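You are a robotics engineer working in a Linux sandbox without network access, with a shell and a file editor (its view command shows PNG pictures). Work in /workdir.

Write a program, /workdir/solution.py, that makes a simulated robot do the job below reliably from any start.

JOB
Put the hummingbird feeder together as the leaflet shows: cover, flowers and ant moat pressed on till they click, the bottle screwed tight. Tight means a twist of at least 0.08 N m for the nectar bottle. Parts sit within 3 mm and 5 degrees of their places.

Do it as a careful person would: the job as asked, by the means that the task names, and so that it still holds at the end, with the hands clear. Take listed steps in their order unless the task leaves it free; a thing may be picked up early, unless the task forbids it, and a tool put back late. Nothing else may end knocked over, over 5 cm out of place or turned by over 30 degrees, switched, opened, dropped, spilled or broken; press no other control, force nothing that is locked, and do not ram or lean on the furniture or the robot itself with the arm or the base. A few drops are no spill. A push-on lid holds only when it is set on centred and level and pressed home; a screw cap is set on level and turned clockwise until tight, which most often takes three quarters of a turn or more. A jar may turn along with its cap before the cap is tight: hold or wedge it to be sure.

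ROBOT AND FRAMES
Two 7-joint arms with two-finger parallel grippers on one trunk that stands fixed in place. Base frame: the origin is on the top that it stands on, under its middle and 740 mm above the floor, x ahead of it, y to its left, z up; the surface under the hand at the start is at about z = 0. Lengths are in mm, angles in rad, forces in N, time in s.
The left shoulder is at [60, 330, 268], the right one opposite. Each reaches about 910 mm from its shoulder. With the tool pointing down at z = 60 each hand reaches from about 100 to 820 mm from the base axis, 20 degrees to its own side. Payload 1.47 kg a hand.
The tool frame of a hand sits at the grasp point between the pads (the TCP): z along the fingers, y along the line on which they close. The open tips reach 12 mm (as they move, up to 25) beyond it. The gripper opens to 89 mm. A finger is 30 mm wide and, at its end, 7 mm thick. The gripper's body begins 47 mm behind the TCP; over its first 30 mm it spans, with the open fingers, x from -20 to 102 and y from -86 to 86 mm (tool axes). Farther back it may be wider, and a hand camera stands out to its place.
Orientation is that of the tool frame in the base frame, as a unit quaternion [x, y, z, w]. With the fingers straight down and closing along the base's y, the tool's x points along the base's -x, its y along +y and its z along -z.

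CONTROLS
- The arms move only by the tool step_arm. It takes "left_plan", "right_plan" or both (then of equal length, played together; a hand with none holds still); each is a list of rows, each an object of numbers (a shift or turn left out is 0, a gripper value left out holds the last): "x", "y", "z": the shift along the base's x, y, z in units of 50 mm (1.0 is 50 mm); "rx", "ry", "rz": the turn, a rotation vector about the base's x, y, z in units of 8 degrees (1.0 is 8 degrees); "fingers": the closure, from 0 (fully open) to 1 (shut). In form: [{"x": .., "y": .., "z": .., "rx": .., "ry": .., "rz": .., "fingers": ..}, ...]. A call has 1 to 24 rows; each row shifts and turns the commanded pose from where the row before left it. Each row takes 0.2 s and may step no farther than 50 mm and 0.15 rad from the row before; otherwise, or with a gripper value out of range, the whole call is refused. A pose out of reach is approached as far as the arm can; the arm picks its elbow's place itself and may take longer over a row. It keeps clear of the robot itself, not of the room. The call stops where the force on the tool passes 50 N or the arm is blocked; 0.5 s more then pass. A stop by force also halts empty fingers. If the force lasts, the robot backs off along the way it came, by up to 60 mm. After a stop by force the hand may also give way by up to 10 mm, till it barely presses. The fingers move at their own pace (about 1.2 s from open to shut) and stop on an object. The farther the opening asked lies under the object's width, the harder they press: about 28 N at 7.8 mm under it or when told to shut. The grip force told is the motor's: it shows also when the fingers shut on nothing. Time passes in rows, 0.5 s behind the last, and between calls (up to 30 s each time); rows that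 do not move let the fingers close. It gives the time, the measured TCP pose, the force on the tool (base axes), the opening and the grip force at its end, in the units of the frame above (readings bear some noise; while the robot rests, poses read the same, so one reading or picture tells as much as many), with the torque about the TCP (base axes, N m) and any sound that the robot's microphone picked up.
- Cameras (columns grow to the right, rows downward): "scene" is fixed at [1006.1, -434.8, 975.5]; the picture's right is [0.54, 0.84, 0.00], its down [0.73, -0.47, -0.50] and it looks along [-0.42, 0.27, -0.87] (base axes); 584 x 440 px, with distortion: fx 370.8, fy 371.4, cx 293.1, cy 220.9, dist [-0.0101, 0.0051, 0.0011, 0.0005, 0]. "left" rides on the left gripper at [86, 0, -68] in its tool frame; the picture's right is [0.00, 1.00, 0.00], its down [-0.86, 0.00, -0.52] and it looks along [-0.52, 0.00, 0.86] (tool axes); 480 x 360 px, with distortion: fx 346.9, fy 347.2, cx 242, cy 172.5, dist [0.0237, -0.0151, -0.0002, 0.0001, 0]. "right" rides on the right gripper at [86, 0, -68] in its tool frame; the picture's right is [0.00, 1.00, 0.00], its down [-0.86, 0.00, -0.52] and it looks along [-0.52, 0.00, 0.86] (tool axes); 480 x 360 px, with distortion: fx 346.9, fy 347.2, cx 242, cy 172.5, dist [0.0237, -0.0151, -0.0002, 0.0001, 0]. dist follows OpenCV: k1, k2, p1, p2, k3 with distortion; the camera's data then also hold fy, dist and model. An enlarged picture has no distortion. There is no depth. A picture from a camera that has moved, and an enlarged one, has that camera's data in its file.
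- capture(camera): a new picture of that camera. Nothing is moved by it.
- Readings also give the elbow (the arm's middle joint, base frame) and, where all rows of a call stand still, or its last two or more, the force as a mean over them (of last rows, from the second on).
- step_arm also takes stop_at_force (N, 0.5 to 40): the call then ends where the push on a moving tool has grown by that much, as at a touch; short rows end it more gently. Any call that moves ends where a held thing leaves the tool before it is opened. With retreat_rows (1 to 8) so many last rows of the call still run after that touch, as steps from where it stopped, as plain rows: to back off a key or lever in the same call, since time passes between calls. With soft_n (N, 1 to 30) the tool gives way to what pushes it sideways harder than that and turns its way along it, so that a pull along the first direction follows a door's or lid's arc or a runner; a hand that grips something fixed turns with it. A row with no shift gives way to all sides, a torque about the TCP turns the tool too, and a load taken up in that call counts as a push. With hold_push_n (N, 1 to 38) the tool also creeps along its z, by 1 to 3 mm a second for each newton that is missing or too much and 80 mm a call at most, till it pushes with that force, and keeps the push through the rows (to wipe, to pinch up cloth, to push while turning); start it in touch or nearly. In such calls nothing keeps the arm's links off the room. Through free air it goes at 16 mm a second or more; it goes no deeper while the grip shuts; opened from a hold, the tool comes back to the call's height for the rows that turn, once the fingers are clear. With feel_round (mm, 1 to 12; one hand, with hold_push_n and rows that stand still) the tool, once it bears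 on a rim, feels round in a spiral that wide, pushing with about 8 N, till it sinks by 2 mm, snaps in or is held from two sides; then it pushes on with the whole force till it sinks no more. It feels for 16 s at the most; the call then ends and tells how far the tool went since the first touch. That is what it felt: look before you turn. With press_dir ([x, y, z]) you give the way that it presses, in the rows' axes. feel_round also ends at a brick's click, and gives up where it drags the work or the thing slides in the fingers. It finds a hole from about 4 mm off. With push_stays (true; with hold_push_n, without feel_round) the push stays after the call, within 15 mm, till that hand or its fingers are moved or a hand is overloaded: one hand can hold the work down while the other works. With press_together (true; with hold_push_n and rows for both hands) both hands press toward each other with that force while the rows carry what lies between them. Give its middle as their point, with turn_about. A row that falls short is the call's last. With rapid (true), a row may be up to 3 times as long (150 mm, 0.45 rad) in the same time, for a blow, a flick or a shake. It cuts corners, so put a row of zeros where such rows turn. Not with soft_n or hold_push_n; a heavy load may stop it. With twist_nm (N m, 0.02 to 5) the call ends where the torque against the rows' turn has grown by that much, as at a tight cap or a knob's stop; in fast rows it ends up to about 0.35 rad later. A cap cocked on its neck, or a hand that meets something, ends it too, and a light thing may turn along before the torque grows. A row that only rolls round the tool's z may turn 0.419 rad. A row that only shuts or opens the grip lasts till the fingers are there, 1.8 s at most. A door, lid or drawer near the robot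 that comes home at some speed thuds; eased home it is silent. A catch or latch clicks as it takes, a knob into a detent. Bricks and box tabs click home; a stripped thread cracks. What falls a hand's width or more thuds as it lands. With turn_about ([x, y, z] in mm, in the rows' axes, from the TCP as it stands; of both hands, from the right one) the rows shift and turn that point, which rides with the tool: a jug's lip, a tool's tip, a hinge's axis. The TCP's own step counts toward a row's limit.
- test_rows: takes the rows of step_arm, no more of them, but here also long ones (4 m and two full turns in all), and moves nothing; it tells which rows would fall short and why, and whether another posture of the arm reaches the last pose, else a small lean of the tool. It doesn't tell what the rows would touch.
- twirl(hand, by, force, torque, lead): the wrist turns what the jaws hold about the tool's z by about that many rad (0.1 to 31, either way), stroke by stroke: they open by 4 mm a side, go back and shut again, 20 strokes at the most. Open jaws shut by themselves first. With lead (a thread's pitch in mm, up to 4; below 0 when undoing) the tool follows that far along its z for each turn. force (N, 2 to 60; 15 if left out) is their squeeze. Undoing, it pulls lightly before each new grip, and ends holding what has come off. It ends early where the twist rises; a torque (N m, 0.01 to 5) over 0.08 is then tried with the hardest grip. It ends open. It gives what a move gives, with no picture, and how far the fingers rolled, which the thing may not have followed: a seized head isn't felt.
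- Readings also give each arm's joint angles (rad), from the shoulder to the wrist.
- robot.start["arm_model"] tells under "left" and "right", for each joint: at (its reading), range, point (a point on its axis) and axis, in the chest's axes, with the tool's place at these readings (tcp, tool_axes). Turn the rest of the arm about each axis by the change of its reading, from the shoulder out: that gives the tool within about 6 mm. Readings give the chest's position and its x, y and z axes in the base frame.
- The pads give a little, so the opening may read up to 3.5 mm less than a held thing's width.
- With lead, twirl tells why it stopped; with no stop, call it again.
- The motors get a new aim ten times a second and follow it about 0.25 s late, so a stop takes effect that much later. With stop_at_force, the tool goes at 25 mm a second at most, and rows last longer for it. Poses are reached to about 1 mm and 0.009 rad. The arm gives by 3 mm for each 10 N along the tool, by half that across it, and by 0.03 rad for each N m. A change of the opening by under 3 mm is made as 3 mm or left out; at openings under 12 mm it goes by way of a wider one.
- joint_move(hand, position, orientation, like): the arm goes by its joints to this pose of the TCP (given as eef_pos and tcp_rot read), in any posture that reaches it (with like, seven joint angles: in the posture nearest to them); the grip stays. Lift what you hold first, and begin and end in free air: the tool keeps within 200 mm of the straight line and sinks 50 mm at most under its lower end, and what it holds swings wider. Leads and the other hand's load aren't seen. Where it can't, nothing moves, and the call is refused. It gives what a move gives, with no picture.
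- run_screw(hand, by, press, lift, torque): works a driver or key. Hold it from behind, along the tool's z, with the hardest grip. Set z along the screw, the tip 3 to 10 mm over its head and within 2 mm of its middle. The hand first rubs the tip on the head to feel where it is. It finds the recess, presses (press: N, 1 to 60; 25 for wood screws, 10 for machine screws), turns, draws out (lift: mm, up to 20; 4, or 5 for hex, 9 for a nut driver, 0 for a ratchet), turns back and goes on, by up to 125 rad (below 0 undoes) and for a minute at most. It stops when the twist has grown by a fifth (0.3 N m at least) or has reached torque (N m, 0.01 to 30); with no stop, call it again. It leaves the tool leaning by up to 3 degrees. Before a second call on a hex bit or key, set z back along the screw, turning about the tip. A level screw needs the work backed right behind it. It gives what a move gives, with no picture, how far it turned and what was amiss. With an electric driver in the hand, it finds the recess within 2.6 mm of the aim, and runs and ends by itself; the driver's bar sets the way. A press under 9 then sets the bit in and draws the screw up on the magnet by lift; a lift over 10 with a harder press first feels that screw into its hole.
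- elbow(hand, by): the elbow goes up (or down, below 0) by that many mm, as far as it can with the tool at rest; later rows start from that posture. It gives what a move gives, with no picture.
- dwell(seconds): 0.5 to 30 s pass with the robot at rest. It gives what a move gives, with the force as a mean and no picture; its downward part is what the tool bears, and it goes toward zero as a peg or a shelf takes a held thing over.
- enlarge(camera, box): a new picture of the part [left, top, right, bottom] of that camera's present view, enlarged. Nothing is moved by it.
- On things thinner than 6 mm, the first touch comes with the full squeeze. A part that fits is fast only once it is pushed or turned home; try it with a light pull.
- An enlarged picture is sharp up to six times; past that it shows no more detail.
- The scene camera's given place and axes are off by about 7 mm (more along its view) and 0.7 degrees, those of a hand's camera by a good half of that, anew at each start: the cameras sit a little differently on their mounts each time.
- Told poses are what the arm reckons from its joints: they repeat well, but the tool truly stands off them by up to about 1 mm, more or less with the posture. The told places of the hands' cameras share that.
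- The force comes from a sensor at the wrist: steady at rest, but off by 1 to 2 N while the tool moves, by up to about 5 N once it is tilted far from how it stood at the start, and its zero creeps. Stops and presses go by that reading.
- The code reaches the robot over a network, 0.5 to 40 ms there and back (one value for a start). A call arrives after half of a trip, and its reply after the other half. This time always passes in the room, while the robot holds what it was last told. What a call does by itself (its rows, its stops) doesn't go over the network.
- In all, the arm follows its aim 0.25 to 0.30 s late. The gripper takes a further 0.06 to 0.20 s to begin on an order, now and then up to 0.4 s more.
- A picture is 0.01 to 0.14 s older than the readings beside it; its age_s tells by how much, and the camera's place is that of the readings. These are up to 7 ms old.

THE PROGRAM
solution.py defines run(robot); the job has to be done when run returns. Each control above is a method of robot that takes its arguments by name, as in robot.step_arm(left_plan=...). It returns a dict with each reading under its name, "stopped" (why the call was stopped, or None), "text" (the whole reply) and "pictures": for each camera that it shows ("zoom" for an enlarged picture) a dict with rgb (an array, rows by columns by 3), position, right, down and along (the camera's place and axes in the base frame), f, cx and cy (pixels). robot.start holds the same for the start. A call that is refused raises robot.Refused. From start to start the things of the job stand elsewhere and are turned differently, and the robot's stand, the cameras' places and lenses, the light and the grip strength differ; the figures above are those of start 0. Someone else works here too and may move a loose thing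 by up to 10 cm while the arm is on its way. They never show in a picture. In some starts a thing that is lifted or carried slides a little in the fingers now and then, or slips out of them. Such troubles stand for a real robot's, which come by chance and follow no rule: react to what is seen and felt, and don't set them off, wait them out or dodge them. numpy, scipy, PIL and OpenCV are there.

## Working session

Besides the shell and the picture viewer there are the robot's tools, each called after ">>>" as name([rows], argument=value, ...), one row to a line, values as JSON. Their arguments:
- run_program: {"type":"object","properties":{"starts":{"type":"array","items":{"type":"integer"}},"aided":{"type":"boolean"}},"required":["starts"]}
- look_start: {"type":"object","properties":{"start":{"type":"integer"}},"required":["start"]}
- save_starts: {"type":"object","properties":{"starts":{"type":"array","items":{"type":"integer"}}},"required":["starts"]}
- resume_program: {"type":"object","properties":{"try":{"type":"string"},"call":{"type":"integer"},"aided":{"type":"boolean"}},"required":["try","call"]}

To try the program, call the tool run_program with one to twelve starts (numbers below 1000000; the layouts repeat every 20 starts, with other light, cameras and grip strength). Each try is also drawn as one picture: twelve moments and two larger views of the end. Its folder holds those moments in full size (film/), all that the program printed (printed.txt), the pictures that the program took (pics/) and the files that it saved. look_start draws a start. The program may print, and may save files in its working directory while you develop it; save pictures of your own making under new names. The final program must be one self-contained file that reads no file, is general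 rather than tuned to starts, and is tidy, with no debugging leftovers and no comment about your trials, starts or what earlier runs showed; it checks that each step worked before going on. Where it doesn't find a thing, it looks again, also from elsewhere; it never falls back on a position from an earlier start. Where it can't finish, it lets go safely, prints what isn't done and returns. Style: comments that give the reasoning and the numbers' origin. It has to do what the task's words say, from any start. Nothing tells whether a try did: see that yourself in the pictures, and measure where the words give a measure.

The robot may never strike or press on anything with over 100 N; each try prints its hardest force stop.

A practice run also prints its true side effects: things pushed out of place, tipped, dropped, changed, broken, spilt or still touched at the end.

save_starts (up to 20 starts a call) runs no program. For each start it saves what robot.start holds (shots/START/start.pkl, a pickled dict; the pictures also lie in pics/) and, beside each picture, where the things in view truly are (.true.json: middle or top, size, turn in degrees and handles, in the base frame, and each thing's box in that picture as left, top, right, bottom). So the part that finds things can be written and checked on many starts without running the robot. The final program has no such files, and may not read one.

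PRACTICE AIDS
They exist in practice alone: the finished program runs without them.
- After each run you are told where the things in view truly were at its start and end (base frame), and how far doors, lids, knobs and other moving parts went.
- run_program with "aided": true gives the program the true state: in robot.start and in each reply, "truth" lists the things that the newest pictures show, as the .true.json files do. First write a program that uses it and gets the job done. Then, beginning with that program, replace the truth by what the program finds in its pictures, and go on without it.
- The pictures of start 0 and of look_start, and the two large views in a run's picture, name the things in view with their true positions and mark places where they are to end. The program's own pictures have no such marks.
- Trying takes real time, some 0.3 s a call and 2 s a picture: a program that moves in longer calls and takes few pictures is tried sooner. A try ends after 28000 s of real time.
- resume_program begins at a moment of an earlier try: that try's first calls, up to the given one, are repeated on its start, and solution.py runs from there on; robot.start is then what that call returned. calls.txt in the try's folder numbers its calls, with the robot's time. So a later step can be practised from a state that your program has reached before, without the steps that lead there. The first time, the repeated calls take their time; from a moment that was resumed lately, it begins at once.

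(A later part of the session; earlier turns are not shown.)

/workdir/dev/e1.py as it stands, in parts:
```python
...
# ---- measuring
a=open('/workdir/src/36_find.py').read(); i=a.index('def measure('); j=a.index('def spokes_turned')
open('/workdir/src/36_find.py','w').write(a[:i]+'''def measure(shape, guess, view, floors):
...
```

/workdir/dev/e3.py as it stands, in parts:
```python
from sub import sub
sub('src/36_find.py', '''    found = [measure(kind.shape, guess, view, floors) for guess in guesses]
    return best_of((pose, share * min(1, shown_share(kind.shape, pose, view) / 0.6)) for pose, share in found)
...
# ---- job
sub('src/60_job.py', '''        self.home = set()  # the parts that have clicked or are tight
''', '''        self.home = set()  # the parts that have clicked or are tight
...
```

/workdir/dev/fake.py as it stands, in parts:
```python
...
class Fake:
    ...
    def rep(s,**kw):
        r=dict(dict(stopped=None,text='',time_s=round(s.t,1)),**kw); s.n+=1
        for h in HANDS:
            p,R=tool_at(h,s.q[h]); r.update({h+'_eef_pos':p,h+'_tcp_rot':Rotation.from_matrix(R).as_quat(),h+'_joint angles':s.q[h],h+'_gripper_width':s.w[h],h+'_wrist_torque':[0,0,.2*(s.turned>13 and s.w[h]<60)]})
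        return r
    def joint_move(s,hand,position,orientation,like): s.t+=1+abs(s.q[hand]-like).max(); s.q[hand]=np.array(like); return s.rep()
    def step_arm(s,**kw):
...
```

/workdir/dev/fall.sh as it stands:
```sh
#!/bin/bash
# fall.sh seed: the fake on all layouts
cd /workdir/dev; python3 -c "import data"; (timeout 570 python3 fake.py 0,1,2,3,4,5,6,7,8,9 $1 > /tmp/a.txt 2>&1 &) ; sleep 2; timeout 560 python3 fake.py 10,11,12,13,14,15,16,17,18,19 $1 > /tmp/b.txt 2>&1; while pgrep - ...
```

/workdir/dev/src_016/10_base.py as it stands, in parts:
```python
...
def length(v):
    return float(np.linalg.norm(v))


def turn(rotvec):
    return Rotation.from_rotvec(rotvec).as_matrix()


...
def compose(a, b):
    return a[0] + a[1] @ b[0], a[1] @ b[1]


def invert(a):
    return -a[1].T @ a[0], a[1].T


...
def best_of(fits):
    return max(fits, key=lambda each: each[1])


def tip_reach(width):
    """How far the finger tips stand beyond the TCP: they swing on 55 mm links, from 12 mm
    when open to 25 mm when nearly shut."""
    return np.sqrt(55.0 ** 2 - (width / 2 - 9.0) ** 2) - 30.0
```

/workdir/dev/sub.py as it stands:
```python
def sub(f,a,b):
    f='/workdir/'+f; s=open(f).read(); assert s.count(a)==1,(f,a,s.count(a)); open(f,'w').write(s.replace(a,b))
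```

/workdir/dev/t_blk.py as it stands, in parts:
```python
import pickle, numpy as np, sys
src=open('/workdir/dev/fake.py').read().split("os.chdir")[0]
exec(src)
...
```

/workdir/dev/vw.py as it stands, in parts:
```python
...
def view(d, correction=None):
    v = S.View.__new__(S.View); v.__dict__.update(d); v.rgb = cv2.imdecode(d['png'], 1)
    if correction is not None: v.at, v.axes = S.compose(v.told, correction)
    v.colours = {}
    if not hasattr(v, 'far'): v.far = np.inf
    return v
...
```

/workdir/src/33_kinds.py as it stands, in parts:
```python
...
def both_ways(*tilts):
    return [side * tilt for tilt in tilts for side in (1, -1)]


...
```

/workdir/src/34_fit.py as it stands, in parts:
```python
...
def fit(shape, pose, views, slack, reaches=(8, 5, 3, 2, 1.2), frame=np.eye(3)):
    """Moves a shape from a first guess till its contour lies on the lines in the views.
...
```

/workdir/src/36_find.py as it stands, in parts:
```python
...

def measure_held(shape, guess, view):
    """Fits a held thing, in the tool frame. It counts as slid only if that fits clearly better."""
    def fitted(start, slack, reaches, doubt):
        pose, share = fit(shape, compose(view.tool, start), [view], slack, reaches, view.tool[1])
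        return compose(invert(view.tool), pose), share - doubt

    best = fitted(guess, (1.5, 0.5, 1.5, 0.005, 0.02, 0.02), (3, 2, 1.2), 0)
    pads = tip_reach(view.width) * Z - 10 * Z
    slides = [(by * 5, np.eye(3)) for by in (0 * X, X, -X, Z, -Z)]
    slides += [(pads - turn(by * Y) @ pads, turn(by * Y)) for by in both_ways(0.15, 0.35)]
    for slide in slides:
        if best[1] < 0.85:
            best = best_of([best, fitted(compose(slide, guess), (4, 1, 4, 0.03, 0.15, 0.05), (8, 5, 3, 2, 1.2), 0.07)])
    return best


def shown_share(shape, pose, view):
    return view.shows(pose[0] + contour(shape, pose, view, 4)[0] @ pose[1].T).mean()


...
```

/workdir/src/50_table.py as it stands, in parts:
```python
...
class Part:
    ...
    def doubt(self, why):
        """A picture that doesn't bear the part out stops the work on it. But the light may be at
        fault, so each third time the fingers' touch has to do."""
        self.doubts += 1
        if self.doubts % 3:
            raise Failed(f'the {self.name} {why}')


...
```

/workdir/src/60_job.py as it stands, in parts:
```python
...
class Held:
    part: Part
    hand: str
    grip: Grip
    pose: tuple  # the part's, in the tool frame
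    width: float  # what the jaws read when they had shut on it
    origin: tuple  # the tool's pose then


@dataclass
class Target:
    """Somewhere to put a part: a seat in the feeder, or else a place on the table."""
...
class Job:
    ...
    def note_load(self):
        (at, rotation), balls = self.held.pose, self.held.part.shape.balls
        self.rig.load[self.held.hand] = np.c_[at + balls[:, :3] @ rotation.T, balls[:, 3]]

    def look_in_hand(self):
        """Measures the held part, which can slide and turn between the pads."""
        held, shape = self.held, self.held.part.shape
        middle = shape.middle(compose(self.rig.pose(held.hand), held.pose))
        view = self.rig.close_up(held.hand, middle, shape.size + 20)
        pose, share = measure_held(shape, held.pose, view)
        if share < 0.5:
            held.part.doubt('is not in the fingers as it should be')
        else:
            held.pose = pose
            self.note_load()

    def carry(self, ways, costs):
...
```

```bash
cd /workdir; for s in 0 1 3 4 5 6; do grep -E "HAND|PRINT" runs/016_start$s/log.txt | awk -v s=$s '{print s, $0}' | sed 's/shares//' | cut -c1-120 | grep -E "PRINT|ring|tilt ([2-9]|[1-3][0-9]) *$" | grep -v "no longer\|nowhere" | head -14; done; sed -n '/PLAN ring/,/identify cover/p' runs/016_start6/log.txt | cut -c1-140
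```

```text
0  70.5 HAND ring v27 d [ 0.  -0.7 -0.3] [-0.  -0.4  0. ]  ['1.00', '1.00'] err [ 0.3 -1.1 -1.2] tilt 0
0  72.7 HAND ring v28 d [-0.2 -0.1  0.3] [ 0.  -0.5  0.1]  ['1.00', '1.00'] err [ 0.1 -1.1 -1.2] tilt 0
0 249.3 PRINT the flowers: the fingers met something on their way to the flower
0 322.8 PRINT the flowers: the fingers met something on their way to the flower
0 381.9 PRINT the flowers: the fingers met something on their way to the flower
0 574.6 PRINT the bottle: the fingers met something on their way to the bottle
0 715.6 PRINT The feeder is assembled.
1  66.7 HAND ring v27 d [-0.1 -0.8 -0.1] [-0.  -0.2  0. ]  ['1.00', '1.00'] err [ 0.3 -0.4 -0.8] tilt 0
1  68.7 HAND ring v28 d [-0.2 -0.1  0.2] [ 0.  -0.5 -0.1]  ['0.95', '0.94'] err [ 0.2 -0.1 -1.3] tilt 0
1 180.5 HAND flower v53 d [ 0.2 -0.   0.5] [-0.1 -0.7  0.7]  ['1.00', '1.00'] err [-0.3 -0.4 -0.3] tilt 7
1 716.5 PRINT the flowers: the fingers met something on their way to the flower
1 865.3 HAND flower v258 d [-0.8 -0.2 -0.1] [-0.1  0.3  0.2]  ['0.94', '0.94'] err [ 0.9  1.  -0.8] tilt 3
1 873.5 PRINT Not done: the flowers, the bottle, the ant moat
3  79.2 HAND ring v31 d [ 3.  -0.5 -0.2] [-0.3 -1.8  0.2]  ['0.89', '1.00'] err [0.8 0.8 4.4] tilt 4
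3  89.9 HAND ring v32 d [0. 0. 0.] [0. 0. 0.]  ['0.11', '0.20'] err [ -8.3 -14.7  22.7] tilt 34
3 109.7 HAND ring v38 d [-2.7 -0.5 -2.5] [-0.5  7.  -0.2]  ['0.23', '0.64'] err [ 1.2 -6.7  2.4] tilt 24
3 113.3 HAND ring v39 d [ 0.1 -0.2 -0.1] [-0.  -0.1 -0.1]  ['0.72', '0.70'] err [ 0.2 -2.  -6.3] tilt 10
3 315.0 HAND bottle v73 d [ 0.1 -0.1 -0.1] [ 0.  -0.1 -0.5]  ['0.61', '0.66'] err [-2.9  5.9  4.1] tilt 2
3 318.8 HAND bottle v75 d [-0.  -0.  -0.1] [ 0.  -0.1 -0.2]  ['0.65', '0.66'] err [-2.9  6.5  4. ] tilt 2
3 322.3 HAND bottle v77 d [-2.1 -0.1  6.7] [-0.   1.8 -0.3]  ['0.66', '0.93'] err [-1.1  1.2 -0. ] tilt 2
3 409.3 PRINT The feeder is assembled.
4  80.5 HAND ring v36 d [-1.2 -0.5  0.3] [ 0.   0.3 -0. ]  ['1.00', '1.00'] err [ 1.6  0.3 -0.2] tilt 0
4  82.1 HAND ring v37 d [-0.1 -0.1  0.2] [ 0.  -0.3  0. ]  ['1.00', '1.00'] err [ 2.  -0.6 -0.2] tilt 0
4 912.0 PRINT Not done: the flowers, the bottle, the ant moat
5  72.4 HAND ring v27 d [ 2.  -0.5  1.2] [ 0.2 -0.8  0.7]  ['0.59', '1.00'] err [ 0.6 -1.  -1.4] tilt 0
5  75.0 HAND ring v28 d [-0. -0.  0.] [ 0.   0.  -0.1]  ['1.00', '1.00'] err [-0.5 -1.2 -1.6] tilt 1
5 191.1 PRINT the flowers: the flower is not in the fingers as it should be
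5 239.9 HAND bottle v64 d [-0.  -0.2 -0.1] [-0.  -0.1  0.3]  ['0.60', '0.59'] err [5.8 3.  3.4] tilt 2
5 452.9 PRINT the bottle: the right arm was stopped: stopped (right hand): the held thing left the tool; the commanded p
5 556.8 PRINT Not done: the bottle, the ant moat
6  74.5 HAND ring v27 d [-0.7 -0.8  0.1] [-0.  -0.6 -0.1]  ['1.00', '1.00'] err [-0.4 -0.3 -1.7] tilt 0
6  77.4 HAND ring v28 d [-0.5 -0.1  0.6] [ 0.  -0.7 -0. ]  ['0.98', '1.00'] err [-0.7 -0.1 -2.5] tilt 1
6  88.8 HAND ring v31 d [-0.3 -0.1  0.2] [ 0.  -0.6 -0. ]  ['1.00', '1.00'] err [-0.4  0.  -2. ] tilt 0
6  92.3 HAND ring v32 d [-0.5  0.1  0.1] [ 0.  -0.5 -0.1]  ['1.00', '1.00'] err [-0.8  0.1 -4.7] tilt 2
6 113.2 PRINT the cover: the left arm was stopped: stopped (left hand): the held thing left the tool; the commanded pose
6 271.1 HAND bottle v71 d [ 0.2  0.2 -1.2] [ 0.   0.7 -0.5]  ['0.90', '0.94'] err [ 0.1  0.4 -1. ] tilt 2
6 366.0 PRINT The feeder is assembled.
 66.3 PLAN ring ('left', 'grip 0', array([340.7, 239. ,  18.4]), 0.0, True) cpu 0.1
 67.8   #61 fingers<pick<bring l [369.   16.9 175.9] tilt 16 F [0.  0.  0.3] Tz -0.01 w 18.8 q7 0.38   
 69.0   #62 leg<reach<pick l [274.3  27.5  86.8] tilt 0 F [ 0.   0.2 -0.2] Tz 0.0 w 18.8 q7 0.70   
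 69.0 SEE confirm ring v26 [361.   22.6   7.8] tilt 1.3 low -2.7 share 0.83 err [-0.   0.6 -2.2] tilt 0 
 69.9   #64 line<pick<bring l [276.3  30.9  76.7] tilt 1 F [-0.2 -0.1  0. ] Tz 0.0 w 18.8 q7 0.73   
 72.3   #65 feel<pick<bring l [274.6  29.2  30.5] tilt 1 F [-0.4 -0.1 -0.4] Tz 0.0 w 18.8 q7 0.73   
 73.5   #66 fingers<pick<bring l [274.7  29.   31.3] tilt 1 F [-0.3  0.  -0.4] Tz -0.01 w 8.8 q7 0.73   
 74.5   #67 line<lift<pick l [274.7  29.2  86. ] tilt 1 F [ 0.2 -0.6 -0.1] Tz -0.01 w 8.8 q7 0.74   
 74.5 HAND ring v27 d [-0.7 -0.8  0.1] [-0.  -0.6 -0.1] shares ['1.00', '1.00'] err [-0.4 -0.3 -1.7] tilt 0
 76.5   #69 leg<reach<carry l [308.3 158.3 135.2] tilt 0 F [-0.2  0.1 -0.2] Tz 0.0 w 8.8 q7 -0.20   
 77.4   #70 leg<reach<carry l [308.6 157.9  95.9] tilt 0 F [ 0.3  0.3 -0.3] Tz 0.0 w 8.8 q7 -0.20   
 77.4 HAND ring v28 d [-0.5 -0.1  0.6] [ 0.  -0.7 -0. ] shares ['0.98', '1.00'] err [-0.7 -0.1 -2.5] tilt 1
 77.4 SEE track basin v29 [341.5 238.2  19.2] tilt 0.0 low -0.0 share 0.53 err [ 0.5 -0.8 -0.8] tilt 0 LOW
 80.0   #73 leg<reach<park l [271.  330.3 558.5] tilt 0 F [ 0.1 -0.2  0. ] Tz 0.0 w 8.8 q7 -0.00   
 83.6   #74 leg<reach<aim r [368.7 255.4 154.5] tilt 2 F [-0.2  0.2  0.3] Tz 0.0 w 88.8 q7 0.58   
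 83.6 SEE identify basin v30 [342.2 241.   21.4] tilt 3.2 low -0.5 share 0.83 err [1.2 2.  1.4] tilt 0 
 86.3   #76 leg<reach<park r [ 248.6 -421.2  557.9] tilt 0 F [ 0.  -0.1  0.3] Tz 0.0 w 88.8 q7 -0.44   
 88.8   #77 leg<reach<carry l [344.  154.5  95.9] tilt 1 F [ 0.   0.2 -0.3] Tz 0.0 w 8.8 q7 -0.56   
 88.8 HAND ring v31 d [-0.3 -0.1  0.2] [ 0.  -0.6 -0. ] shares ['1.00', '1.00'] err [-0.4  0.  -2. ] tilt 0
 89.6   #79 line<insert<bring l [344.3 153.4  84.4] tilt 2 F [ 0.1  0.1 -0.2] Tz 0.0 w 8.8 q7 -0.58   
 90.4   #80 line<insert<bring l [344.1 154.8  75.7] tilt 2 F [ 0.2 -0.1 -0.3] Tz 0.0 w 8.8 q7 -0.58   
 91.5   #81 feel<insert<bring l [344.2 154.8  70.8] tilt 2 F [-0.3  0.  -0.3] Tz 0.0 w 8.8 q7 -0.58  STOP stopped in row 1 (left hand): the 
 92.3   #82 line<insert<bring l [343.5 154.1  96.5] tilt 2 F [-0.3  0.1 -0.2] Tz -0.01 w 8.8 q7 -0.56   
 92.3 HAND ring v32 d [-0.5  0.1  0.1] [ 0.  -0.5 -0.1] shares ['1.00', '1.00'] err [-0.8  0.1 -4.7] tilt 2
 92.3 SEE track basin v33 [341.9 238.6  19.2] tilt 0.0 low 0.0 share 0.58 err [ 0.9 -0.4 -0.8] tilt 0 
 93.1   #85 line<insert<bring l [342.3 151.   84. ] tilt 2 F [-0.1 -0.1 -0.5] Tz -0.01 w 8.8 q7 -0.59   
 93.9   #86 line<insert<bring l [341.9 151.3  76.2] tilt 2 F [-0.3  0.  -0.5] Tz -0.01 w 8.8 q7 -0.59   
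 95.5   #87 feel<insert<bring l [342.1 151.1  50.6] tilt 3 F [0.2 0.1 0. ] Tz 0.0 w 8.8 q7 -0.60   
 96.7   #88 fingers<release<lay_ring l [343.1 151.6  50.6] tilt 3 F [0.3 0.1 0. ] Tz 0.0 w 18.8 q7 -0.60   
 97.7   #89 line<release<lay_ring l [339.1 150.8 105.3] tilt 3 F [-0.1  0.3  0.1] Tz 0.0 w 18.8 q7 -0.58   
 98.8   #90 leg<reach<aim l [383.3 261.6 187.4] tilt 1 F [ 0.3 -0.1  0.2] Tz 0.0 w 18.8 q7 -0.76   
 98.8 SEE identify ring v34 [343.7 238.7  25.7] tilt 0.5 low 16.0 share 0.85 err [-0.3 -0.3 -2.3] tilt 0 
101.8   #92 leg<reach<aim l [ 211.5 -192.9  150.5] tilt 1 F [-0.2 -0.3  0. ] Tz -0.01 w 18.8 q7 -0.79   
101.8 SEE identify cover v35 [ 171.3 -179.    14.9] tilt 0.0 low -0.1 share 0.99 err [ 1.3  0.  -0.1] tilt 0 
```

```bash
cd /workdir/dev; cat > e4.py <<'E'
from sub import sub
s = open('/workdir/src/36_find.py').read()
a, b = s.index('def measure_held('), s.index('def shown_share(')
sub('src/36_find.py', s[a:b], '''def measure_held(shape, guess, view):
    """Fits a held thing, in the tool frame. It counts as slid only if that fits clearly better."""
    def fitted(start, slack, reaches):
        pose, share = fit(shape, compose(view.tool, start), [view], slack, reaches, view.tool[1])
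        return compose(invert(view.tool), pose), share

    firm = fitted(guess, (1.5, 0.5, 1.5, 0.005, 0.02, 0.02), (3, 2, 1.2))
    if firm[1] > 0.93:
        return firm
    pads = (tip_reach(view.width) - 10) * Z
    slides = [(5 * way, np.eye(3)) for way in (0 * X, X, -X, Z, -Z)]
    slides += [(pads - turn(by * Y) @ pads, turn(by * Y)) for by in both_ways(0.15, 0.35)]
    slack = 4, 1, 4, 0.03, 0.15, 0.05
    slid = best_of(fitted(compose(slide, guess), slack, (8, 5, 3, 2, 1.2)) for slide in slides)
    return slid if slid[1] > firm[1] + 0.07 else firm


''')
sub('src/60_job.py', '''    origin: tuple  # the tool's pose then
''', '''    origin: tuple  # the tool's pose then

    def __post_init__(self):
        self.gripped = self.pose  # kept till it slides, so that small errors of sight don't add up
''')
sub('src/60_job.py', '''measure_held(shape, held.pose, view)
        if share < 0.5:
            held.part.doubt('is not in the fingers as it should be')
        else:
            held.pose = pose
            self.note_load()
''', '''measure_held(shape, held.gripped, view)
        if share < 0.5:
            return held.part.doubt('is not in the fingers as it should be')
        held.pose = pose
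        if length(pose[0] - held.gripped[0]) > 4:
            held.gripped = pose
        self.note_load()
''')
sub('dev/fake.py', "    def joint_move(s,", "    def dwell(s,seconds): s.t+=seconds; return s.rep(left_force=[0,0,0],right_force=[0,0,0])\n    def joint_move(s,")
E
python3 e4.py; python3 h2.py 016_start{0,1,3,4,5,6} | grep -v "ring\|basin"; cd ..; ./build.sh exp/dev.py
```

```text
016_start0 34 cover [0.34 0.37 0.54] share 0.65 dtilt -0.6 | slid 0.8 0.7 share 0.64
016_start0 44 flower [-0.37  0.43  0.21] share 0.99 dtilt 0.5 | slid 0.7 2.3 share 0.99
016_start0 48 flower [-0.49  0.68  0.86] share 0.90 dtilt 0.3 | slid 0.8 2.5 share 0.90
016_start0 49 flower [ 1.93  1.15 -0.66] share 0.86 dtilt 0.1 | slid 1.6 0.7 share 0.86
016_start0 60 flower [-1.97 -0.78  1.31] share 0.96 dtilt -0.5 | slid 2.4 5.3 share 0.98
016_start0 68 flower [-0.93  0.64  1.54] share 1.00 dtilt -1.0 | slid 1.8 6.0 share 1.00
016_start0 76 flower [-0.21  1.06  1.83] share 1.00 dtilt -1.1 | slid 0.6 2.5 share 1.00
016_start0 79 flower [-0.59 -0.31  0.51] share 0.75 dtilt -0.3 | slid 1.2 2.1 share 0.82
016_start0 84 flower [-1.45 -0.51  1.47] share 1.00 dtilt -2.1 | slid 1.1 2.6 share 1.00
016_start1 34 cover [ 1.92 -0.18  0.94] share 0.95 dtilt 0.3 | slid 1.5 2.0 share 0.96
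016_start1 43 flower [ 1.03 -0.69  0.04] share 0.86 dtilt 0.1 | slid 1.5 4.9 share 0.87
016_start1 48 flower [ 0.88  0.87 -0.58] share 0.87 dtilt -0.6 | slid 2.4 6.2 share 0.87
016_start1 54 flower [0.28 0.56 0.88] share 0.68 dtilt -0.4 | slid 0.2 0.3 share 0.69
016_start1 187 flower [0.35 0.49 0.14] share 0.96 dtilt -0.8 | slid 2.5 7.3 share 0.97
016_start3 52 flower [ 0.02  0.15 -0.3 ] share 0.94 dtilt -0.6 | slid 2.9 0.0 share 0.95
016_start3 67 flower [-0.05 -0.56 -0.33] share 0.86 dtilt 0.4 | slid 0.9 2.8 share 0.86
016_start4 48 flower [-0.4   0.69 -0.21] share 0.90 dtilt -0.2 | slid 0.6 2.2 share 0.90
016_start4 53 flower [-0.11 -0.04  0.48] share 0.92 dtilt 0.0 | slid 2.5 6.2 share 0.93
016_start4 54 flower [ 0.38 -0.5  -0.26] share 0.91 dtilt 0.2 | slid 0.8 2.7 share 0.92
016_start4 71 flower [-0.09  1.14  0.2 ] share 0.99 dtilt -0.6 | slid 0.6 2.2 share 0.99
016_start5 33 cover [-1.81 -0.15  0.72] share 0.99 dtilt 0.1 | slid 1.9 3.1 share 0.87
016_start5 43 flower [0.22 0.62 0.45] share 0.98 dtilt 0.2 | slid 2.8 6.1 share 1.00
016_start5 44 flower [ 0.4   0.33 -0.08] share 0.85 dtilt 0.8 | slid 4.3 11.6 share 0.84
016_start5 56 flower [0.73 0.13 0.46] share 0.98 dtilt 0.4 | slid 0.9 2.3 share 0.98
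016_start5 57 flower [-0.3   0.27  1.15] share 0.66 dtilt -0.7 | slid 3.7 6.3 share 0.67
016_start6 48 flower [-0.06 -0.37  0.66] share 0.84 dtilt -0.3 | slid 1.4 4.7 share 0.84
016_start6 57 flower [-0.18  0.35  1.23] share 0.99 dtilt -0.2 | slid 0.7 2.4 share 0.99
016_start6 58 flower [ 0.52 -0.07  0.73] share 1.00 dtilt -0.4 | slid 6.0 16.5 share 0.71
016_start6 71 bottle [1.08 0.26 0.28] share 0.97 dtilt -0.9 | slid 1.0 3.6 share 0.97
bottle 15 median |e| [0.52 0.47 0.33] share [0.83 0.93 0.95] cpu 0.23
cover 15 median |e| [0.79 0.37 0.54] share [0.72 0.9  0.95] cpu 0.30
flower 65 median |e| [0.39 0.41 0.49] share [0.72 0.86 0.89] cpu 0.34
moat 6 median |e| [0.25 0.4  0.72] share [0.94 0.95 0.96] cpu 0.11
```

```bash
cd /workdir/dev; ./fall.sh 1
```

```text
0 t=401 cpu=28 site=[460. -60.] bas~r0/0.0 rin>r0 cov>r40 flo>l14 flo>l0 floX flo~l124/NoneR flo~r124/None flo~r88/0.9 flo~r88/0.9 flo>r0 flo>r0 botX bot~l112/None bot>l46 moa>l0 OK
1 t=288 cpu=9 site=[ 450. -144.] rin>r0 cov>r57 flo>r0 flo>r0 flo>r14 flo>r14 bot>l60 moa>l0 OK
2 t=280 cpu=5 site=[235. -60.] bas~r0/0.0 rin>r0 cov>l0 flo>l0 flo>l14 flo>l0 flo>l0 bot>l60 moa>l0 OK
3 t=321 cpu=18 site=[ 340. -180.] bas~r0/0.0 rin>r0 cov>r23 flo>r14 flo>l14 flo>l14 flo>l29 botX bot~l90/None bot>l60 moa>l0 OK
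4 t=301 cpu=6 site=[370. 180.] bas~r0/0.0 rin>r0 cov>r0 flo>r14 flo>l0 flo>l14 flo>l0 botX bot~l90/None bot>r60 moa>l0 OK
5 t=299 cpu=8 site=[205. 150.] bas~r0/0.0 rin>r0 cov>r23 flo>l29 flo>l14 flo>l0 flo>l14 botX bot~l69/None bot>l46 moa>l0 OK
6 t=268 cpu=6 site=[340. 240.] bas~l0/0.0 rin>l0 cov>l23 flo>l29 flo>l0 flo>l14 flo>l14 bot>l60 moa>l0 OK
7 t=276 cpu=6 site=[253. 237.] rin>r0 cov>r0 flo>l14 flo>l14 flo>l29 flo>l29 botX bot~l90/None bot>l60 moa>l0 OK
8 t=275 cpu=5 site=[476. -63.] rin>l0 cov>l0 floX flo~l88/0.9 flo>l0 flo>l29 flo>l0 flo>l0 bot>l46 moa>l23 OK
9 t=271 cpu=6 site=[340. 165.] bas~r0/0.0 rin>r0 cov>l0 flo>l29 flo>l14 flo>l14 flo>l0 bot>l46 moa>l0 OK
10 t=282 cpu=6 site=[413. 233.] rin>l0 cov>l0 flo>l14 flo>l0 flo>l14 flo>l14 botX bot~l90/None bot>r46 moa>l0 OK
11 t=272 cpu=7 site=[422. 135.] rin>r0 cov>r0 flo>r0 flo>r0 flo>r0 flo>l14 bot>l46 moa>r0 OK
12 t=273 cpu=6 site=[ 325. -225.] (moat made up) bas~r0/0.0 rin>r0 cov>r0 flo>l43 flo>l0 flo>l29 flo>l0 bot>l60 moa>l0 OK
13 t=352 cpu=9 site=[325. 225.] bas~l0/0.0 rin>l0 cov>l0 flo>l0 flo>l14 floX flo~l98/NoneR flo>l14 flo~r88/0.9 flo>r0 botX bot~l90/None bot>l60 moa>r0 OK
14 t=296 cpu=6 site=[295. 195.] bas~r0/0.0 rin>r0 cov>r0 flo>l0 flo>l14 flo>l0 flo>l14 botX bot~l69/None bot>l46 moa>l0 OK
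15 t=345 cpu=9 site=[235.  30.] bas~r0/0.0 rin>r0 cov>r40 flo>r29 floX flo~l150/NoneR flo>l0 flo>l0 flo~l88/0.9 flo>l0 botX bot~l69/None bot>l46 moa>l0 OK
16 t=297 cpu=12 site=[370. -15.] bas~r0/0.0 rin>r0 cov>r57 flo>l14 flo>l0 flo>l14 flo>l0 botX bot~r112/None bot>r46 moa>r0 OK
17 t=280 cpu=6 site=[340. 165.] bas~r0/0.0 rin>r0 cov>r0 flo>l0 flo>r14 flo>l0 flo>l29 bot>l60 moa>l0 OK
18 t=302 cpu=7 site=[500. -70.] rin>r0 cov>r57 flo>r0 flo>r0 flo>r0 flo>l14 botX bot~r90/None bot>r60 moa>r0 OK
19 t=295 cpu=7 site=[325. 195.] bas~r0/0.0 rin>r0 cov>r0 flo>l14 flo>l0 flo>l14 flo>l0 botX bot~l90/None bot>l60 moa>l0 OK
```

```bash
cd /workdir; cp -r src dev/src_017
```

```text
(no output)
```

>>> run_program(starts=[8,9,10,11,12,13,14,15,16,17,18,19], aided=true)

```text
start 8: the program ran to its end; ended at 344 s after 281 calls; force stops 0; side effects: none; picture: runs/017_start8/film.png
truly, at the start (base frame, mm): feeder basin middle [476.0, -63.0, 20.0], turned -170.0 degrees; perch ring middle [420.0, 220.0, 10.0], turned -166.0 degrees; feeder cover middle [191.0, -55.0, 15.0], turned -66.0 degrees; plastic flower middle [547.0, 259.0, 11.0], turned 87.0 degrees; plastic flower middle [548.0, 66.0, 13.0], turned 108.0 degrees; plastic flower middle [610.0, 189.0, 12.0], turned -55.0 degrees; plastic flower middle [584.0, 304.0, 13.0], turned -142.0 degrees; nectar bottle middle [856.0, 293.0, 27.0], turned -137.0 degrees; ant moat middle [734.0, 71.0, 28.0], turned -25.0 degrees; feeder leaflet middle [575.0, -305.0, 133.0], turned 172.0 degrees
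truly, at the end (base frame, mm): feeder basin middle [481.0, -58.0, 20.0], turned -177.0 degrees; perch ring middle [482.0, -58.0, 28.0], turned 164.0 degrees; feeder cover middle [481.0, -58.0, 45.0], turned -52.0 degrees; plastic flower middle [524.0, -63.0, 58.0], turned -117.0 degrees; plastic flower middle [476.0, -100.0, 58.0], turned 101.0 degrees; plastic flower middle [438.0, -53.0, 58.0], turned -56.0 degrees; plastic flower middle [486.0, -15.0, 58.0], turned -157.0 degrees; nectar bottle middle [481.0, -58.0, 105.0], turned 45.0 degrees; ant moat middle [481.0, -58.0, 180.0], turned -27.0 degrees
344 The feeder is assembled.

start 9: the program ran to its end; ended at 360 s after 291 calls; force stops 0; side effects: none; picture: runs/017_start9/film.png
truly, at the start (base frame, mm): feeder basin middle [217.0, 215.0, 20.0], turned 0.0 degrees; perch ring middle [282.0, -2.0, 10.0], turned 70.0 degrees; feeder cover middle [307.0, -255.0, 15.0], turned -122.0 degrees; plastic flower middle [148.0, 486.0, 13.0], turned -60.0 degrees; plastic flower middle [174.0, 564.0, 13.0], turned -16.0 degrees; plastic flower middle [267.0, 424.0, 25.0], turned -110.0 degrees; plastic flower middle [300.0, 556.0, 13.0], turned -133.0 degrees; nectar bottle middle [370.0, 532.0, 27.0], turned 127.0 degrees; ant moat middle [340.0, 291.0, 28.0], turned 26.0 degrees; feeder leaflet middle [589.0, 123.0, 133.0], turned -75.0 degrees; drying board middle [240.0, 498.0, 28.0], turned -90.0 degrees
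truly, at the end (base frame, mm): feeder basin middle [395.0, -152.0, 20.0], turned -49.0 degrees; perch ring middle [395.0, -152.0, 28.0], turned 26.0 degrees; feeder cover middle [395.0, -152.0, 45.0], turned -115.0 degrees; plastic flower middle [355.0, -167.0, 58.0], turned -77.0 degrees; plastic flower middle [380.0, -112.0, 58.0], turned -110.0 degrees; plastic flower middle [410.0, -193.0, 58.0], turned -48.0 degrees; plastic flower middle [524.0, -76.0, 11.0], turned 106.0 degrees; nectar bottle middle [322.0, 609.0, 27.0], turned -140.0 degrees; ant moat middle [340.0, 291.0, 28.0], turned 26.0 degrees
157 the flowers: the feeder was not where it had been
163 the flowers: the flower does not click
255 the flowers: no hand can take the flower where it lies
260 the flowers: no hand can take the flower where it lies
267 the flowers: no hand can take the flower where it lies
278 the flowers: no hand can take the flower where it lies
282 the flowers: no hand can take the flower where it lies
293 the flowers: no hand can take the flower where it lies
300 the flowers: no hand can take the flower where it lies
315 the flowers: no hand can take the flower where it lies
319 the flowers: no hand can take the flower where it lies
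323 the flowers: no hand can take the flower where it lies
327 the flowers: no hand can take the flower where it lies
330 the flowers: no hand can take the flower where it lies
334 the flowers: no hand can take the flower where it lies
337 the flowers: no hand can take the flower where it lies
341 the flowers: no hand can take the flower where it lies
345 the flowers: no hand can take the flower where it lies
348 the flowers: no hand can take the flower where it lies
351 the flowers: no hand can take the flower where it lies
356 the flowers: no hand can take the flower where it lies
360 Not done: the flowers, the bottle, the ant moat

start 10: the program ran to its end; ended at 327 s after 290 calls; force stops 0; side effects: none; picture: runs/017_start10/film.png
truly, at the start (base frame, mm): feeder basin middle [413.0, 233.0, 20.0], turned 2.0 degrees; perch ring middle [350.0, 40.0, 10.0], turned -6.0 degrees; feeder cover middle [313.0, -189.0, 15.0], turned 179.0 degrees; plastic flower middle [281.0, 266.0, 13.0], turned -21.0 degrees; plastic flower middle [388.0, 432.0, 13.0], turned -173.0 degrees; plastic flower middle [210.0, 274.0, 13.0], turned 34.0 degrees; plastic flower middle [214.0, 163.0, 13.0], turned 70.0 degrees; nectar bottle middle [138.0, 620.0, 27.0], turned 104.0 degrees; ant moat middle [383.0, 551.0, 28.0], turned 171.0 degrees; feeder leaflet middle [634.0, 269.0, 133.0], turned -94.0 degrees; drying board middle [240.0, 498.0, 28.0], turned -90.0 degrees
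truly, at the end (base frame, mm): feeder basin middle [422.0, 227.0, 20.0], turned -15.0 degrees; perch ring middle [423.0, 227.0, 28.0], turned 4.0 degrees; feeder cover middle [422.0, 227.0, 45.0], turned -152.0 degrees; plastic flower middle [410.0, 186.0, 58.0], turned -85.0 degrees; plastic flower middle [435.0, 268.0, 58.0], turned 178.0 degrees; plastic flower middle [381.0, 240.0, 58.0], turned 176.0 degrees; plastic flower middle [463.0, 214.0, 58.0], turned 123.0 degrees; nectar bottle middle [422.0, 227.0, 105.0], turned 83.0 degrees; ant moat middle [422.0, 227.0, 180.0], turned 109.0 degrees
327 The feeder is assembled.

start 11: the program ran to its end; ended at 402 s after 347 calls; force stops 0; side effects: none; picture: runs/017_start11/film.png
truly, at the start (base frame, mm): feeder basin middle [422.0, 135.0, 20.0], turned 154.0 degrees; perch ring middle [212.0, -82.0, 10.0], turned 97.0 degrees; feeder cover middle [18.0, 148.0, 15.0], turned -92.0 degrees; plastic flower middle [588.0, -53.0, 13.0], turned -175.0 degrees; plastic flower middle [627.0, 29.0, 13.0], turned -93.0 degrees; plastic flower middle [365.0, -45.0, 13.0], turned -21.0 degrees; plastic flower middle [800.0, 172.0, 13.0], turned -164.0 degrees; nectar bottle middle [674.0, 193.0, 28.0], turned 138.0 degrees; ant moat middle [729.0, -131.0, 28.0], turned -64.0 degrees; feeder leaflet middle [560.0, -335.0, 133.0], turned 178.0 degrees
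truly, at the end (base frame, mm): feeder basin middle [428.0, 144.0, 20.0], turned 143.0 degrees; perch ring middle [429.0, 144.0, 28.0], turned 34.0 degrees; feeder cover middle [428.0, 144.0, 45.0], turned -153.0 degrees; plastic flower middle [441.0, 184.0, 58.0], turned 112.0 degrees; plastic flower middle [414.0, 103.0, 58.0], turned -65.0 degrees; plastic flower middle [469.0, 130.0, 58.0], turned 9.0 degrees; plastic flower middle [387.0, 157.0, 58.0], turned 151.0 degrees; nectar bottle middle [428.0, 144.0, 105.0], turned 51.0 degrees; ant moat middle [428.0, 144.0, 180.0], turned -14.0 degrees
106 the cover: the right hand finds no way there
117 the cover: the fingers met something on their way to the cover
402 The feeder is assembled.

start 12: the program ran to its end; ended at 652 s after 393 calls; force stops 0; side effects: none; picture: runs/017_start12/film.png
truly, at the start (base frame, mm): feeder basin middle [262.0, -205.0, 20.0], turned -50.0 degrees; perch ring middle [359.0, -416.0, 10.0], turned 141.0 degrees; feeder cover middle [583.0, -534.0, 15.0], turned 82.0 degrees; plastic flower middle [137.0, -273.0, 13.0], turned 80.0 degrees; plastic flower middle [324.0, -106.0, 13.0], turned -165.0 degrees; plastic flower middle [41.0, -228.0, 25.0], turned 164.0 degrees; plastic flower middle [150.0, 59.0, 13.0], turned 168.0 degrees; nectar bottle middle [171.0, -121.0, 27.0], turned -170.0 degrees; feeder leaflet middle [554.0, -62.0, 133.0], turned -49.0 degrees
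truly, at the end (base frame, mm): feeder basin middle [326.0, -227.0, 20.0], turned -47.0 degrees; perch ring middle [326.0, -227.0, 28.0], turned 157.0 degrees; feeder cover middle [326.0, -227.0, 45.0], turned 112.0 degrees; plastic flower middle [137.0, -273.0, 13.0], turned 80.0 degrees; plastic flower middle [343.0, -187.0, 58.0], turned 151.0 degrees; plastic flower middle [286.0, -211.0, 58.0], turned -149.0 degrees; plastic flower middle [310.0, -267.0, 58.0], turned -109.0 degrees; nectar bottle middle [171.0, -121.0, 27.0], turned -170.0 degrees; ant moat middle [190.0, -347.0, 28.0], turned -173.0 degrees
149 the flowers: the fingers met something on their way to the flower
225 the flowers: the fingers met something on their way to the flower
244 the flowers: the fingers met something on their way to the flower
267 the flowers: the fingers met something on their way to the flower
296 the flowers: the fingers met something on their way to the flower
321 the flowers: the fingers met something on their way to the flower
339 the flowers: the fingers met something on their way to the flower
367 the flowers: the fingers met something on their way to the flower
395 the flowers: the fingers met something on their way to the flower
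416 the flowers: the fingers met something on their way to the flower
434 the flowers: the fingers met something on their way to the flower
460 the flowers: the fingers met something on their way to the flower
486 the flowers: the fingers met something on their way to the flower
507 the flowers: the fingers met something on their way to the flower
528 the flowers: the fingers met something on their way to the flower
548 the flowers: the fingers met something on their way to the flower
566 the flowers: the fingers met something on their way to the flower
585 the flowers: the fingers met something on their way to the flower
606 the flowers: the fingers met something on their way to the flower
626 the flowers: the fingers met something on their way to the flower
646 the flowers: the fingers met something on their way to the flower
652 Not done: the flowers, the bottle, the ant moat

start 13: the program ran to its end; ended at 464 s after 365 calls; force stops 0; side effects: none; picture: runs/017_start13/film.png
truly, at the start (base frame, mm): feeder basin middle [349.0, 259.0, 20.0], turned 6.0 degrees; perch ring middle [295.0, 10.0, 10.0], turned 88.0 degrees; feeder cover middle [256.0, -197.0, 15.0], turned 59.0 degrees; plastic flower middle [376.0, 448.0, 13.0], turned -171.0 degrees; plastic flower middle [101.0, 558.0, 13.0], turned -118.0 degrees; plastic flower middle [277.0, 396.0, 11.0], turned -81.0 degrees; plastic flower middle [268.0, 369.0, 13.0], turned 51.0 degrees; nectar bottle middle [113.0, 686.0, 27.0], turned 102.0 degrees; ant moat middle [171.0, 215.0, 28.0], turned 158.0 degrees; feeder leaflet middle [588.0, 273.0, 133.0], turned -96.0 degrees; drying board middle [238.0, 605.0, 28.0], turned -77.0 degrees
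truly, at the end (base frame, mm): feeder basin middle [313.0, 161.0, 20.0], turned 9.0 degrees; perch ring middle [314.0, 162.0, 28.0], turned 65.0 degrees; feeder cover middle [313.0, 161.0, 45.0], turned 100.0 degrees; plastic flower middle [289.0, 126.0, 58.0], turned 145.0 degrees; plastic flower middle [338.0, 196.0, 58.0], turned -140.0 degrees; plastic flower middle [349.0, 137.0, 58.0], turned 47.0 degrees; plastic flower middle [278.0, 185.0, 58.0], turned -21.0 degrees; nectar bottle middle [313.0, 161.0, 105.0], turned -64.0 degrees; ant moat middle [313.0, 161.0, 180.0], turned 151.0 degrees
75 the ring: the fingers met something on their way to the ring
90 the ring: the fingers missed the ring
228 the flowers: the fingers met something on their way to the flower
240 the flowers: the fingers met something on their way to the flower
277 the flowers: the flower is no longer as it was
464 The feeder is assembled.

start 14: the program ran to its end; ended at 463 s after 385 calls; force stops 2, the hardest at 54 N; side effects: none; picture: runs/017_start14/film.png
truly, at the start (base frame, mm): feeder basin middle [246.0, 232.0, 20.0], turned -74.0 degrees; perch ring middle [314.0, -7.0, 10.0], turned -106.0 degrees; feeder cover middle [345.0, -256.0, 15.0], turned -179.0 degrees; plastic flower middle [373.0, 494.0, 13.0], turned -162.0 degrees; plastic flower middle [291.0, 384.0, 25.0], turned -42.0 degrees; plastic flower middle [163.0, 692.0, 13.0], turned 60.0 degrees; plastic flower middle [416.0, 147.0, 13.0], turned 166.0 degrees; nectar bottle middle [176.0, 602.0, 27.0], turned 157.0 degrees; ant moat middle [386.0, 295.0, 28.0], turned 108.0 degrees; drying board middle [269.0, 516.0, 28.0], turned -92.0 degrees; feeder leaflet middle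 [626.0, 254.0, 133.0], turned -88.0 degrees
truly, at the end (base frame, mm): feeder basin middle [207.0, 151.0, 20.0], turned -50.0 degrees; perch ring middle [209.0, 152.0, 28.0], turned -50.0 degrees; feeder cover middle [206.0, 151.0, 45.0], turned -117.0 degrees; plastic flower middle [246.0, 165.0, 57.0], turned -139.0 degrees; plastic flower middle [192.0, 192.0, 57.0], turned -99.0 degrees; plastic flower middle [219.0, 111.0, 57.0], turned 39.0 degrees; nectar bottle middle [206.0, 151.0, 104.0], turned 87.0 degrees; ant moat middle [459.0, 162.0, 30.0], turned -175.0 degrees
284 the ant moat: the left arm was stopped: stopped (left hand): the force on the tool passed its limit at 50 N (the readings are from after the stop); the commanded pose is now the measured one
354 the ant moat: no camera gets a view of that place
444 the ant moat: the right arm was stopped: stopped (right hand): the force on the tool passed its limit at 54 N (the readings are from after the stop); the commanded pose is now the measured one
463 Not done: the ant moat

start 15: the program ran to its end; ended at 459 s after 369 calls; force stops 0; side effects: none; picture: runs/017_start15/film.png
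truly, at the start (base frame, mm): feeder basin middle [180.0, 6.0, 20.0], turned 19.0 degrees; perch ring middle [351.0, -200.0, 10.0], turned -92.0 degrees; feeder cover middle [232.0, -439.0, 15.0], turned -117.0 degrees; plastic flower middle [178.0, 372.0, 13.0], turned 47.0 degrees; plastic flower middle [148.0, 431.0, 11.0], turned -150.0 degrees; plastic flower middle [308.0, -60.0, 13.0], turned -76.0 degrees; plastic flower middle [421.0, 0.0, 13.0], turned 63.0 degrees; nectar bottle middle [321.0, 352.0, 27.0], turned 92.0 degrees; ant moat middle [479.0, 187.0, 28.0], turned -159.0 degrees; feeder leaflet middle [567.0, -138.0, 133.0], turned -91.0 degrees; drying board middle [240.0, 298.0, 28.0], turned -90.0 degrees
truly, at the end (base frame, mm): feeder basin middle [242.0, 24.0, 20.0], turned 13.0 degrees; perch ring middle [243.0, 24.0, 28.0], turned -69.0 degrees; feeder cover middle [242.0, 24.0, 45.0], turned -76.0 degrees; plastic flower middle [264.0, 61.0, 57.0], turned 36.0 degrees; plastic flower middle [279.0, 2.0, 57.0], turned -137.0 degrees; plastic flower middle [205.0, 46.0, 57.0], turned -65.0 degrees; plastic flower middle [220.0, -12.0, 57.0], turned 12.0 degrees; nectar bottle middle [242.0, 24.0, 104.0], turned -43.0 degrees; ant moat middle [242.0, 24.0, 180.0], turned 163.0 degrees
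97 the cover: the right arm was stopped: stopped (right hand): the held thing left the tool; the commanded pose is now the measured one
117 the cover: the right arm was stopped: stopped (right hand): the held thing left the tool; the commanded pose is now the measured one
236 the flowers: the fingers met something on their way to the flower
247 the flowers: the fingers met something on their way to the flower
255 the flowers: the fingers met something on their way to the flower
452 the ant moat: the left arm was stopped: stopped in row 2 (left hand): the held thing left the tool; the commanded pose is now the measured one
459 The feeder is assembled.

start 16: the program ran to its end; ended at 376 s after 284 calls; force stops 0; side effects: none; picture: runs/017_start16/film.png
truly, at the start (base frame, mm): feeder basin middle [334.0, 47.0, 20.0], turned -179.0 degrees; perch ring middle [575.0, -171.0, 10.0], turned -141.0 degrees; feeder cover middle [870.0, -19.0, 15.0], turned -153.0 degrees; plastic flower middle [33.0, -142.0, 25.0], turned -91.0 degrees; plastic flower middle [225.0, 69.0, 13.0], turned 138.0 degrees; plastic flower middle [78.0, -168.0, 13.0], turned 64.0 degrees; plastic flower middle [507.0, 4.0, 13.0], turned 143.0 degrees; nectar bottle middle [-20.0, -189.0, 29.0], turned -49.0 degrees; ant moat middle [129.0, 12.0, 28.0], turned -111.0 degrees; feeder leaflet middle [485.0, 309.0, 133.0], turned -5.0 degrees
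truly, at the end (base frame, mm): feeder basin middle [371.0, 73.0, 20.0], turned 173.0 degrees; perch ring middle [370.0, 72.0, 28.0], turned -102.0 degrees; feeder cover middle [371.0, 73.0, 45.0], turned -30.0 degrees; plastic flower middle [295.0, 53.0, 12.0], turned -141.0 degrees; plastic flower middle [382.0, 31.0, 58.0], turned 160.0 degrees; plastic flower middle [329.0, 62.0, 58.0], turned 36.0 degrees; plastic flower middle [412.0, 83.0, 58.0], turned 101.0 degrees; nectar bottle middle [-27.0, -194.0, 28.0], turned -28.0 degrees; ant moat middle [129.0, 12.0, 28.0], turned -111.0 degrees
161 the flowers: no hand can take the flower where it lies
188 the flowers: no hand can take the flower where it lies
196 the flowers: no hand can take the flower where it lies
208 the flowers: no hand can take the flower where it lies
213 the flowers: no hand can take the flower where it lies
221 the flowers: no hand can take the flower where it lies
233 the flowers: no hand can take the flower where it lies
239 the flowers: no hand can take the flower where it lies
243 the flowers: no hand can take the flower where it lies
254 the flowers: no hand can take the flower where it lies
259 the flowers: no hand can take the flower where it lies
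268 the flowers: no hand can take the flower where it lies
278 the flowers: no hand can take the flower where it lies
284 the flowers: no hand can take the flower where it lies
288 the flowers: no hand can take the flower where it lies
321 the flowers: the right arm was stopped: stopped (right hand): the held thing left the tool; the commanded pose is now the measured one
368 the flowers: no camera gets a view of that place
370 the flowers: no camera gets a view of that place
372 the flowers: no camera gets a view of that place
373 the flowers: no camera gets a view of that place
375 the flowers: no camera gets a view of that place
376 Not done: the flowers, the bottle, the ant moat

start 17: the program ran to its end; ended at 377 s after 306 calls; force stops 0; side effects: none; picture: runs/017_start17/film.png
truly, at the start (base frame, mm): feeder basin middle [326.0, 228.0, 20.0], turned -14.0 degrees; perch ring middle [257.0, -39.0, 10.0], turned -10.0 degrees; feeder cover middle [338.0, -258.0, 15.0], turned -82.0 degrees; plastic flower middle [146.0, 590.0, 13.0], turned 99.0 degrees; plastic flower middle [169.0, 307.0, 13.0], turned -122.0 degrees; plastic flower middle [439.0, 278.0, 13.0], turned -68.0 degrees; plastic flower middle [198.0, 712.0, 12.0], turned 126.0 degrees; nectar bottle middle [317.0, 536.0, 27.0], turned -119.0 degrees; ant moat middle [418.0, 393.0, 28.0], turned 14.0 degrees; feeder leaflet middle [595.0, 160.0, 133.0], turned -88.0 degrees; drying board middle [244.0, 537.0, 28.0], turned -100.0 degrees
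truly, at the end (base frame, mm): feeder basin middle [361.0, 164.0, 20.0], turned -32.0 degrees; perch ring middle [361.0, 164.0, 28.0], turned -1.0 degrees; feeder cover middle [361.0, 164.0, 45.0], turned -64.0 degrees; plastic flower middle [375.0, 205.0, 57.0], turned 50.0 degrees; plastic flower middle [348.0, 123.0, 57.0], turned -82.0 degrees; plastic flower middle [321.0, 178.0, 57.0], turned -166.0 degrees; plastic flower middle [402.0, 150.0, 57.0], turned -30.0 degrees; nectar bottle middle [361.0, 164.0, 104.0], turned 65.0 degrees; ant moat middle [361.0, 164.0, 180.0], turned -14.0 degrees
208 the flowers: the flower is no longer as it was
377 The feeder is assembled.

start 18: the program ran to its end; ended at 342 s after 268 calls; force stops 0; side effects: none; picture: runs/017_start18/film.png
truly, at the start (base frame, mm): feeder basin middle [500.0, -70.0, 20.0], turned 0.0 degrees; perch ring middle [699.0, -31.0, 10.0], turned 85.0 degrees; feeder cover middle [911.0, -180.0, 15.0], turned -168.0 degrees; plastic flower middle [221.0, 37.0, 13.0], turned 131.0 degrees; plastic flower middle [224.0, -38.0, 13.0], turned 87.0 degrees; plastic flower middle [425.0, 64.0, 13.0], turned 50.0 degrees; plastic flower middle [179.0, -206.0, 13.0], turned 8.0 degrees; nectar bottle middle [-147.0, -100.0, 26.0], turned -16.0 degrees; ant moat middle [337.0, 6.0, 28.0], turned -67.0 degrees; feeder leaflet middle [500.0, 339.0, 133.0], turned 0.0 degrees; drying board middle [203.0, -110.0, 28.0], turned 0.0 degrees
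truly, at the end (base frame, mm): feeder basin middle [514.0, -73.0, 20.0], turned 0.0 degrees; perch ring middle [514.0, -73.0, 28.0], turned 120.0 degrees; feeder cover middle [514.0, -73.0, 45.0], turned -82.0 degrees; plastic flower middle [540.0, -38.0, 58.0], turned -149.0 degrees; plastic flower middle [487.0, -107.0, 58.0], turned 118.0 degrees; plastic flower middle [548.0, -99.0, 58.0], turned -62.0 degrees; plastic flower middle [479.0, -46.0, 58.0], turned 15.0 degrees; nectar bottle middle [514.0, -73.0, 105.0], turned -53.0 degrees; ant moat middle [514.0, -73.0, 180.0], turned -80.0 degrees
342 The feeder is assembled.

start 19: the program ran to its end; ended at 396 s after 339 calls; force stops 0; side effects: none; picture: runs/017_start19/film.png
truly, at the start (base frame, mm): feeder basin middle [254.0, 212.0, 20.0], turned -24.0 degrees; perch ring middle [356.0, -26.0, 10.0], turned -85.0 degrees; feeder cover middle [401.0, -244.0, 15.0], turned 105.0 degrees; plastic flower middle [157.0, 508.0, 13.0], turned 42.0 degrees; plastic flower middle [439.0, 398.0, 13.0], turned -150.0 degrees; plastic flower middle [167.0, 457.0, 13.0], turned 167.0 degrees; plastic flower middle [234.0, 513.0, 24.0], turned 4.0 degrees; nectar bottle middle [204.0, 616.0, 39.0], turned 23.0 degrees; ant moat middle [344.0, 454.0, 28.0], turned -85.0 degrees; feeder leaflet middle [579.0, 191.0, 133.0], turned -88.0 degrees; drying board middle [240.0, 498.0, 28.0], turned -90.0 degrees
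truly, at the end (base frame, mm): feeder basin middle [338.0, 193.0, 20.0], turned -40.0 degrees; perch ring middle [338.0, 193.0, 28.0], turned -55.0 degrees; feeder cover middle [338.0, 193.0, 45.0], turned 149.0 degrees; plastic flower middle [327.0, 234.0, 58.0], turned -77.0 degrees; plastic flower middle [348.0, 151.0, 58.0], turned 89.0 degrees; plastic flower middle [296.0, 182.0, 58.0], turned -98.0 degrees; plastic flower middle [379.0, 203.0, 58.0], turned -42.0 degrees; nectar bottle middle [338.0, 193.0, 105.0], turned 29.0 degrees; ant moat middle [338.0, 193.0, 180.0], turned -134.0 degrees
204 the flowers: the fingers met something on their way to the flower
396 The feeder is assembled.
```

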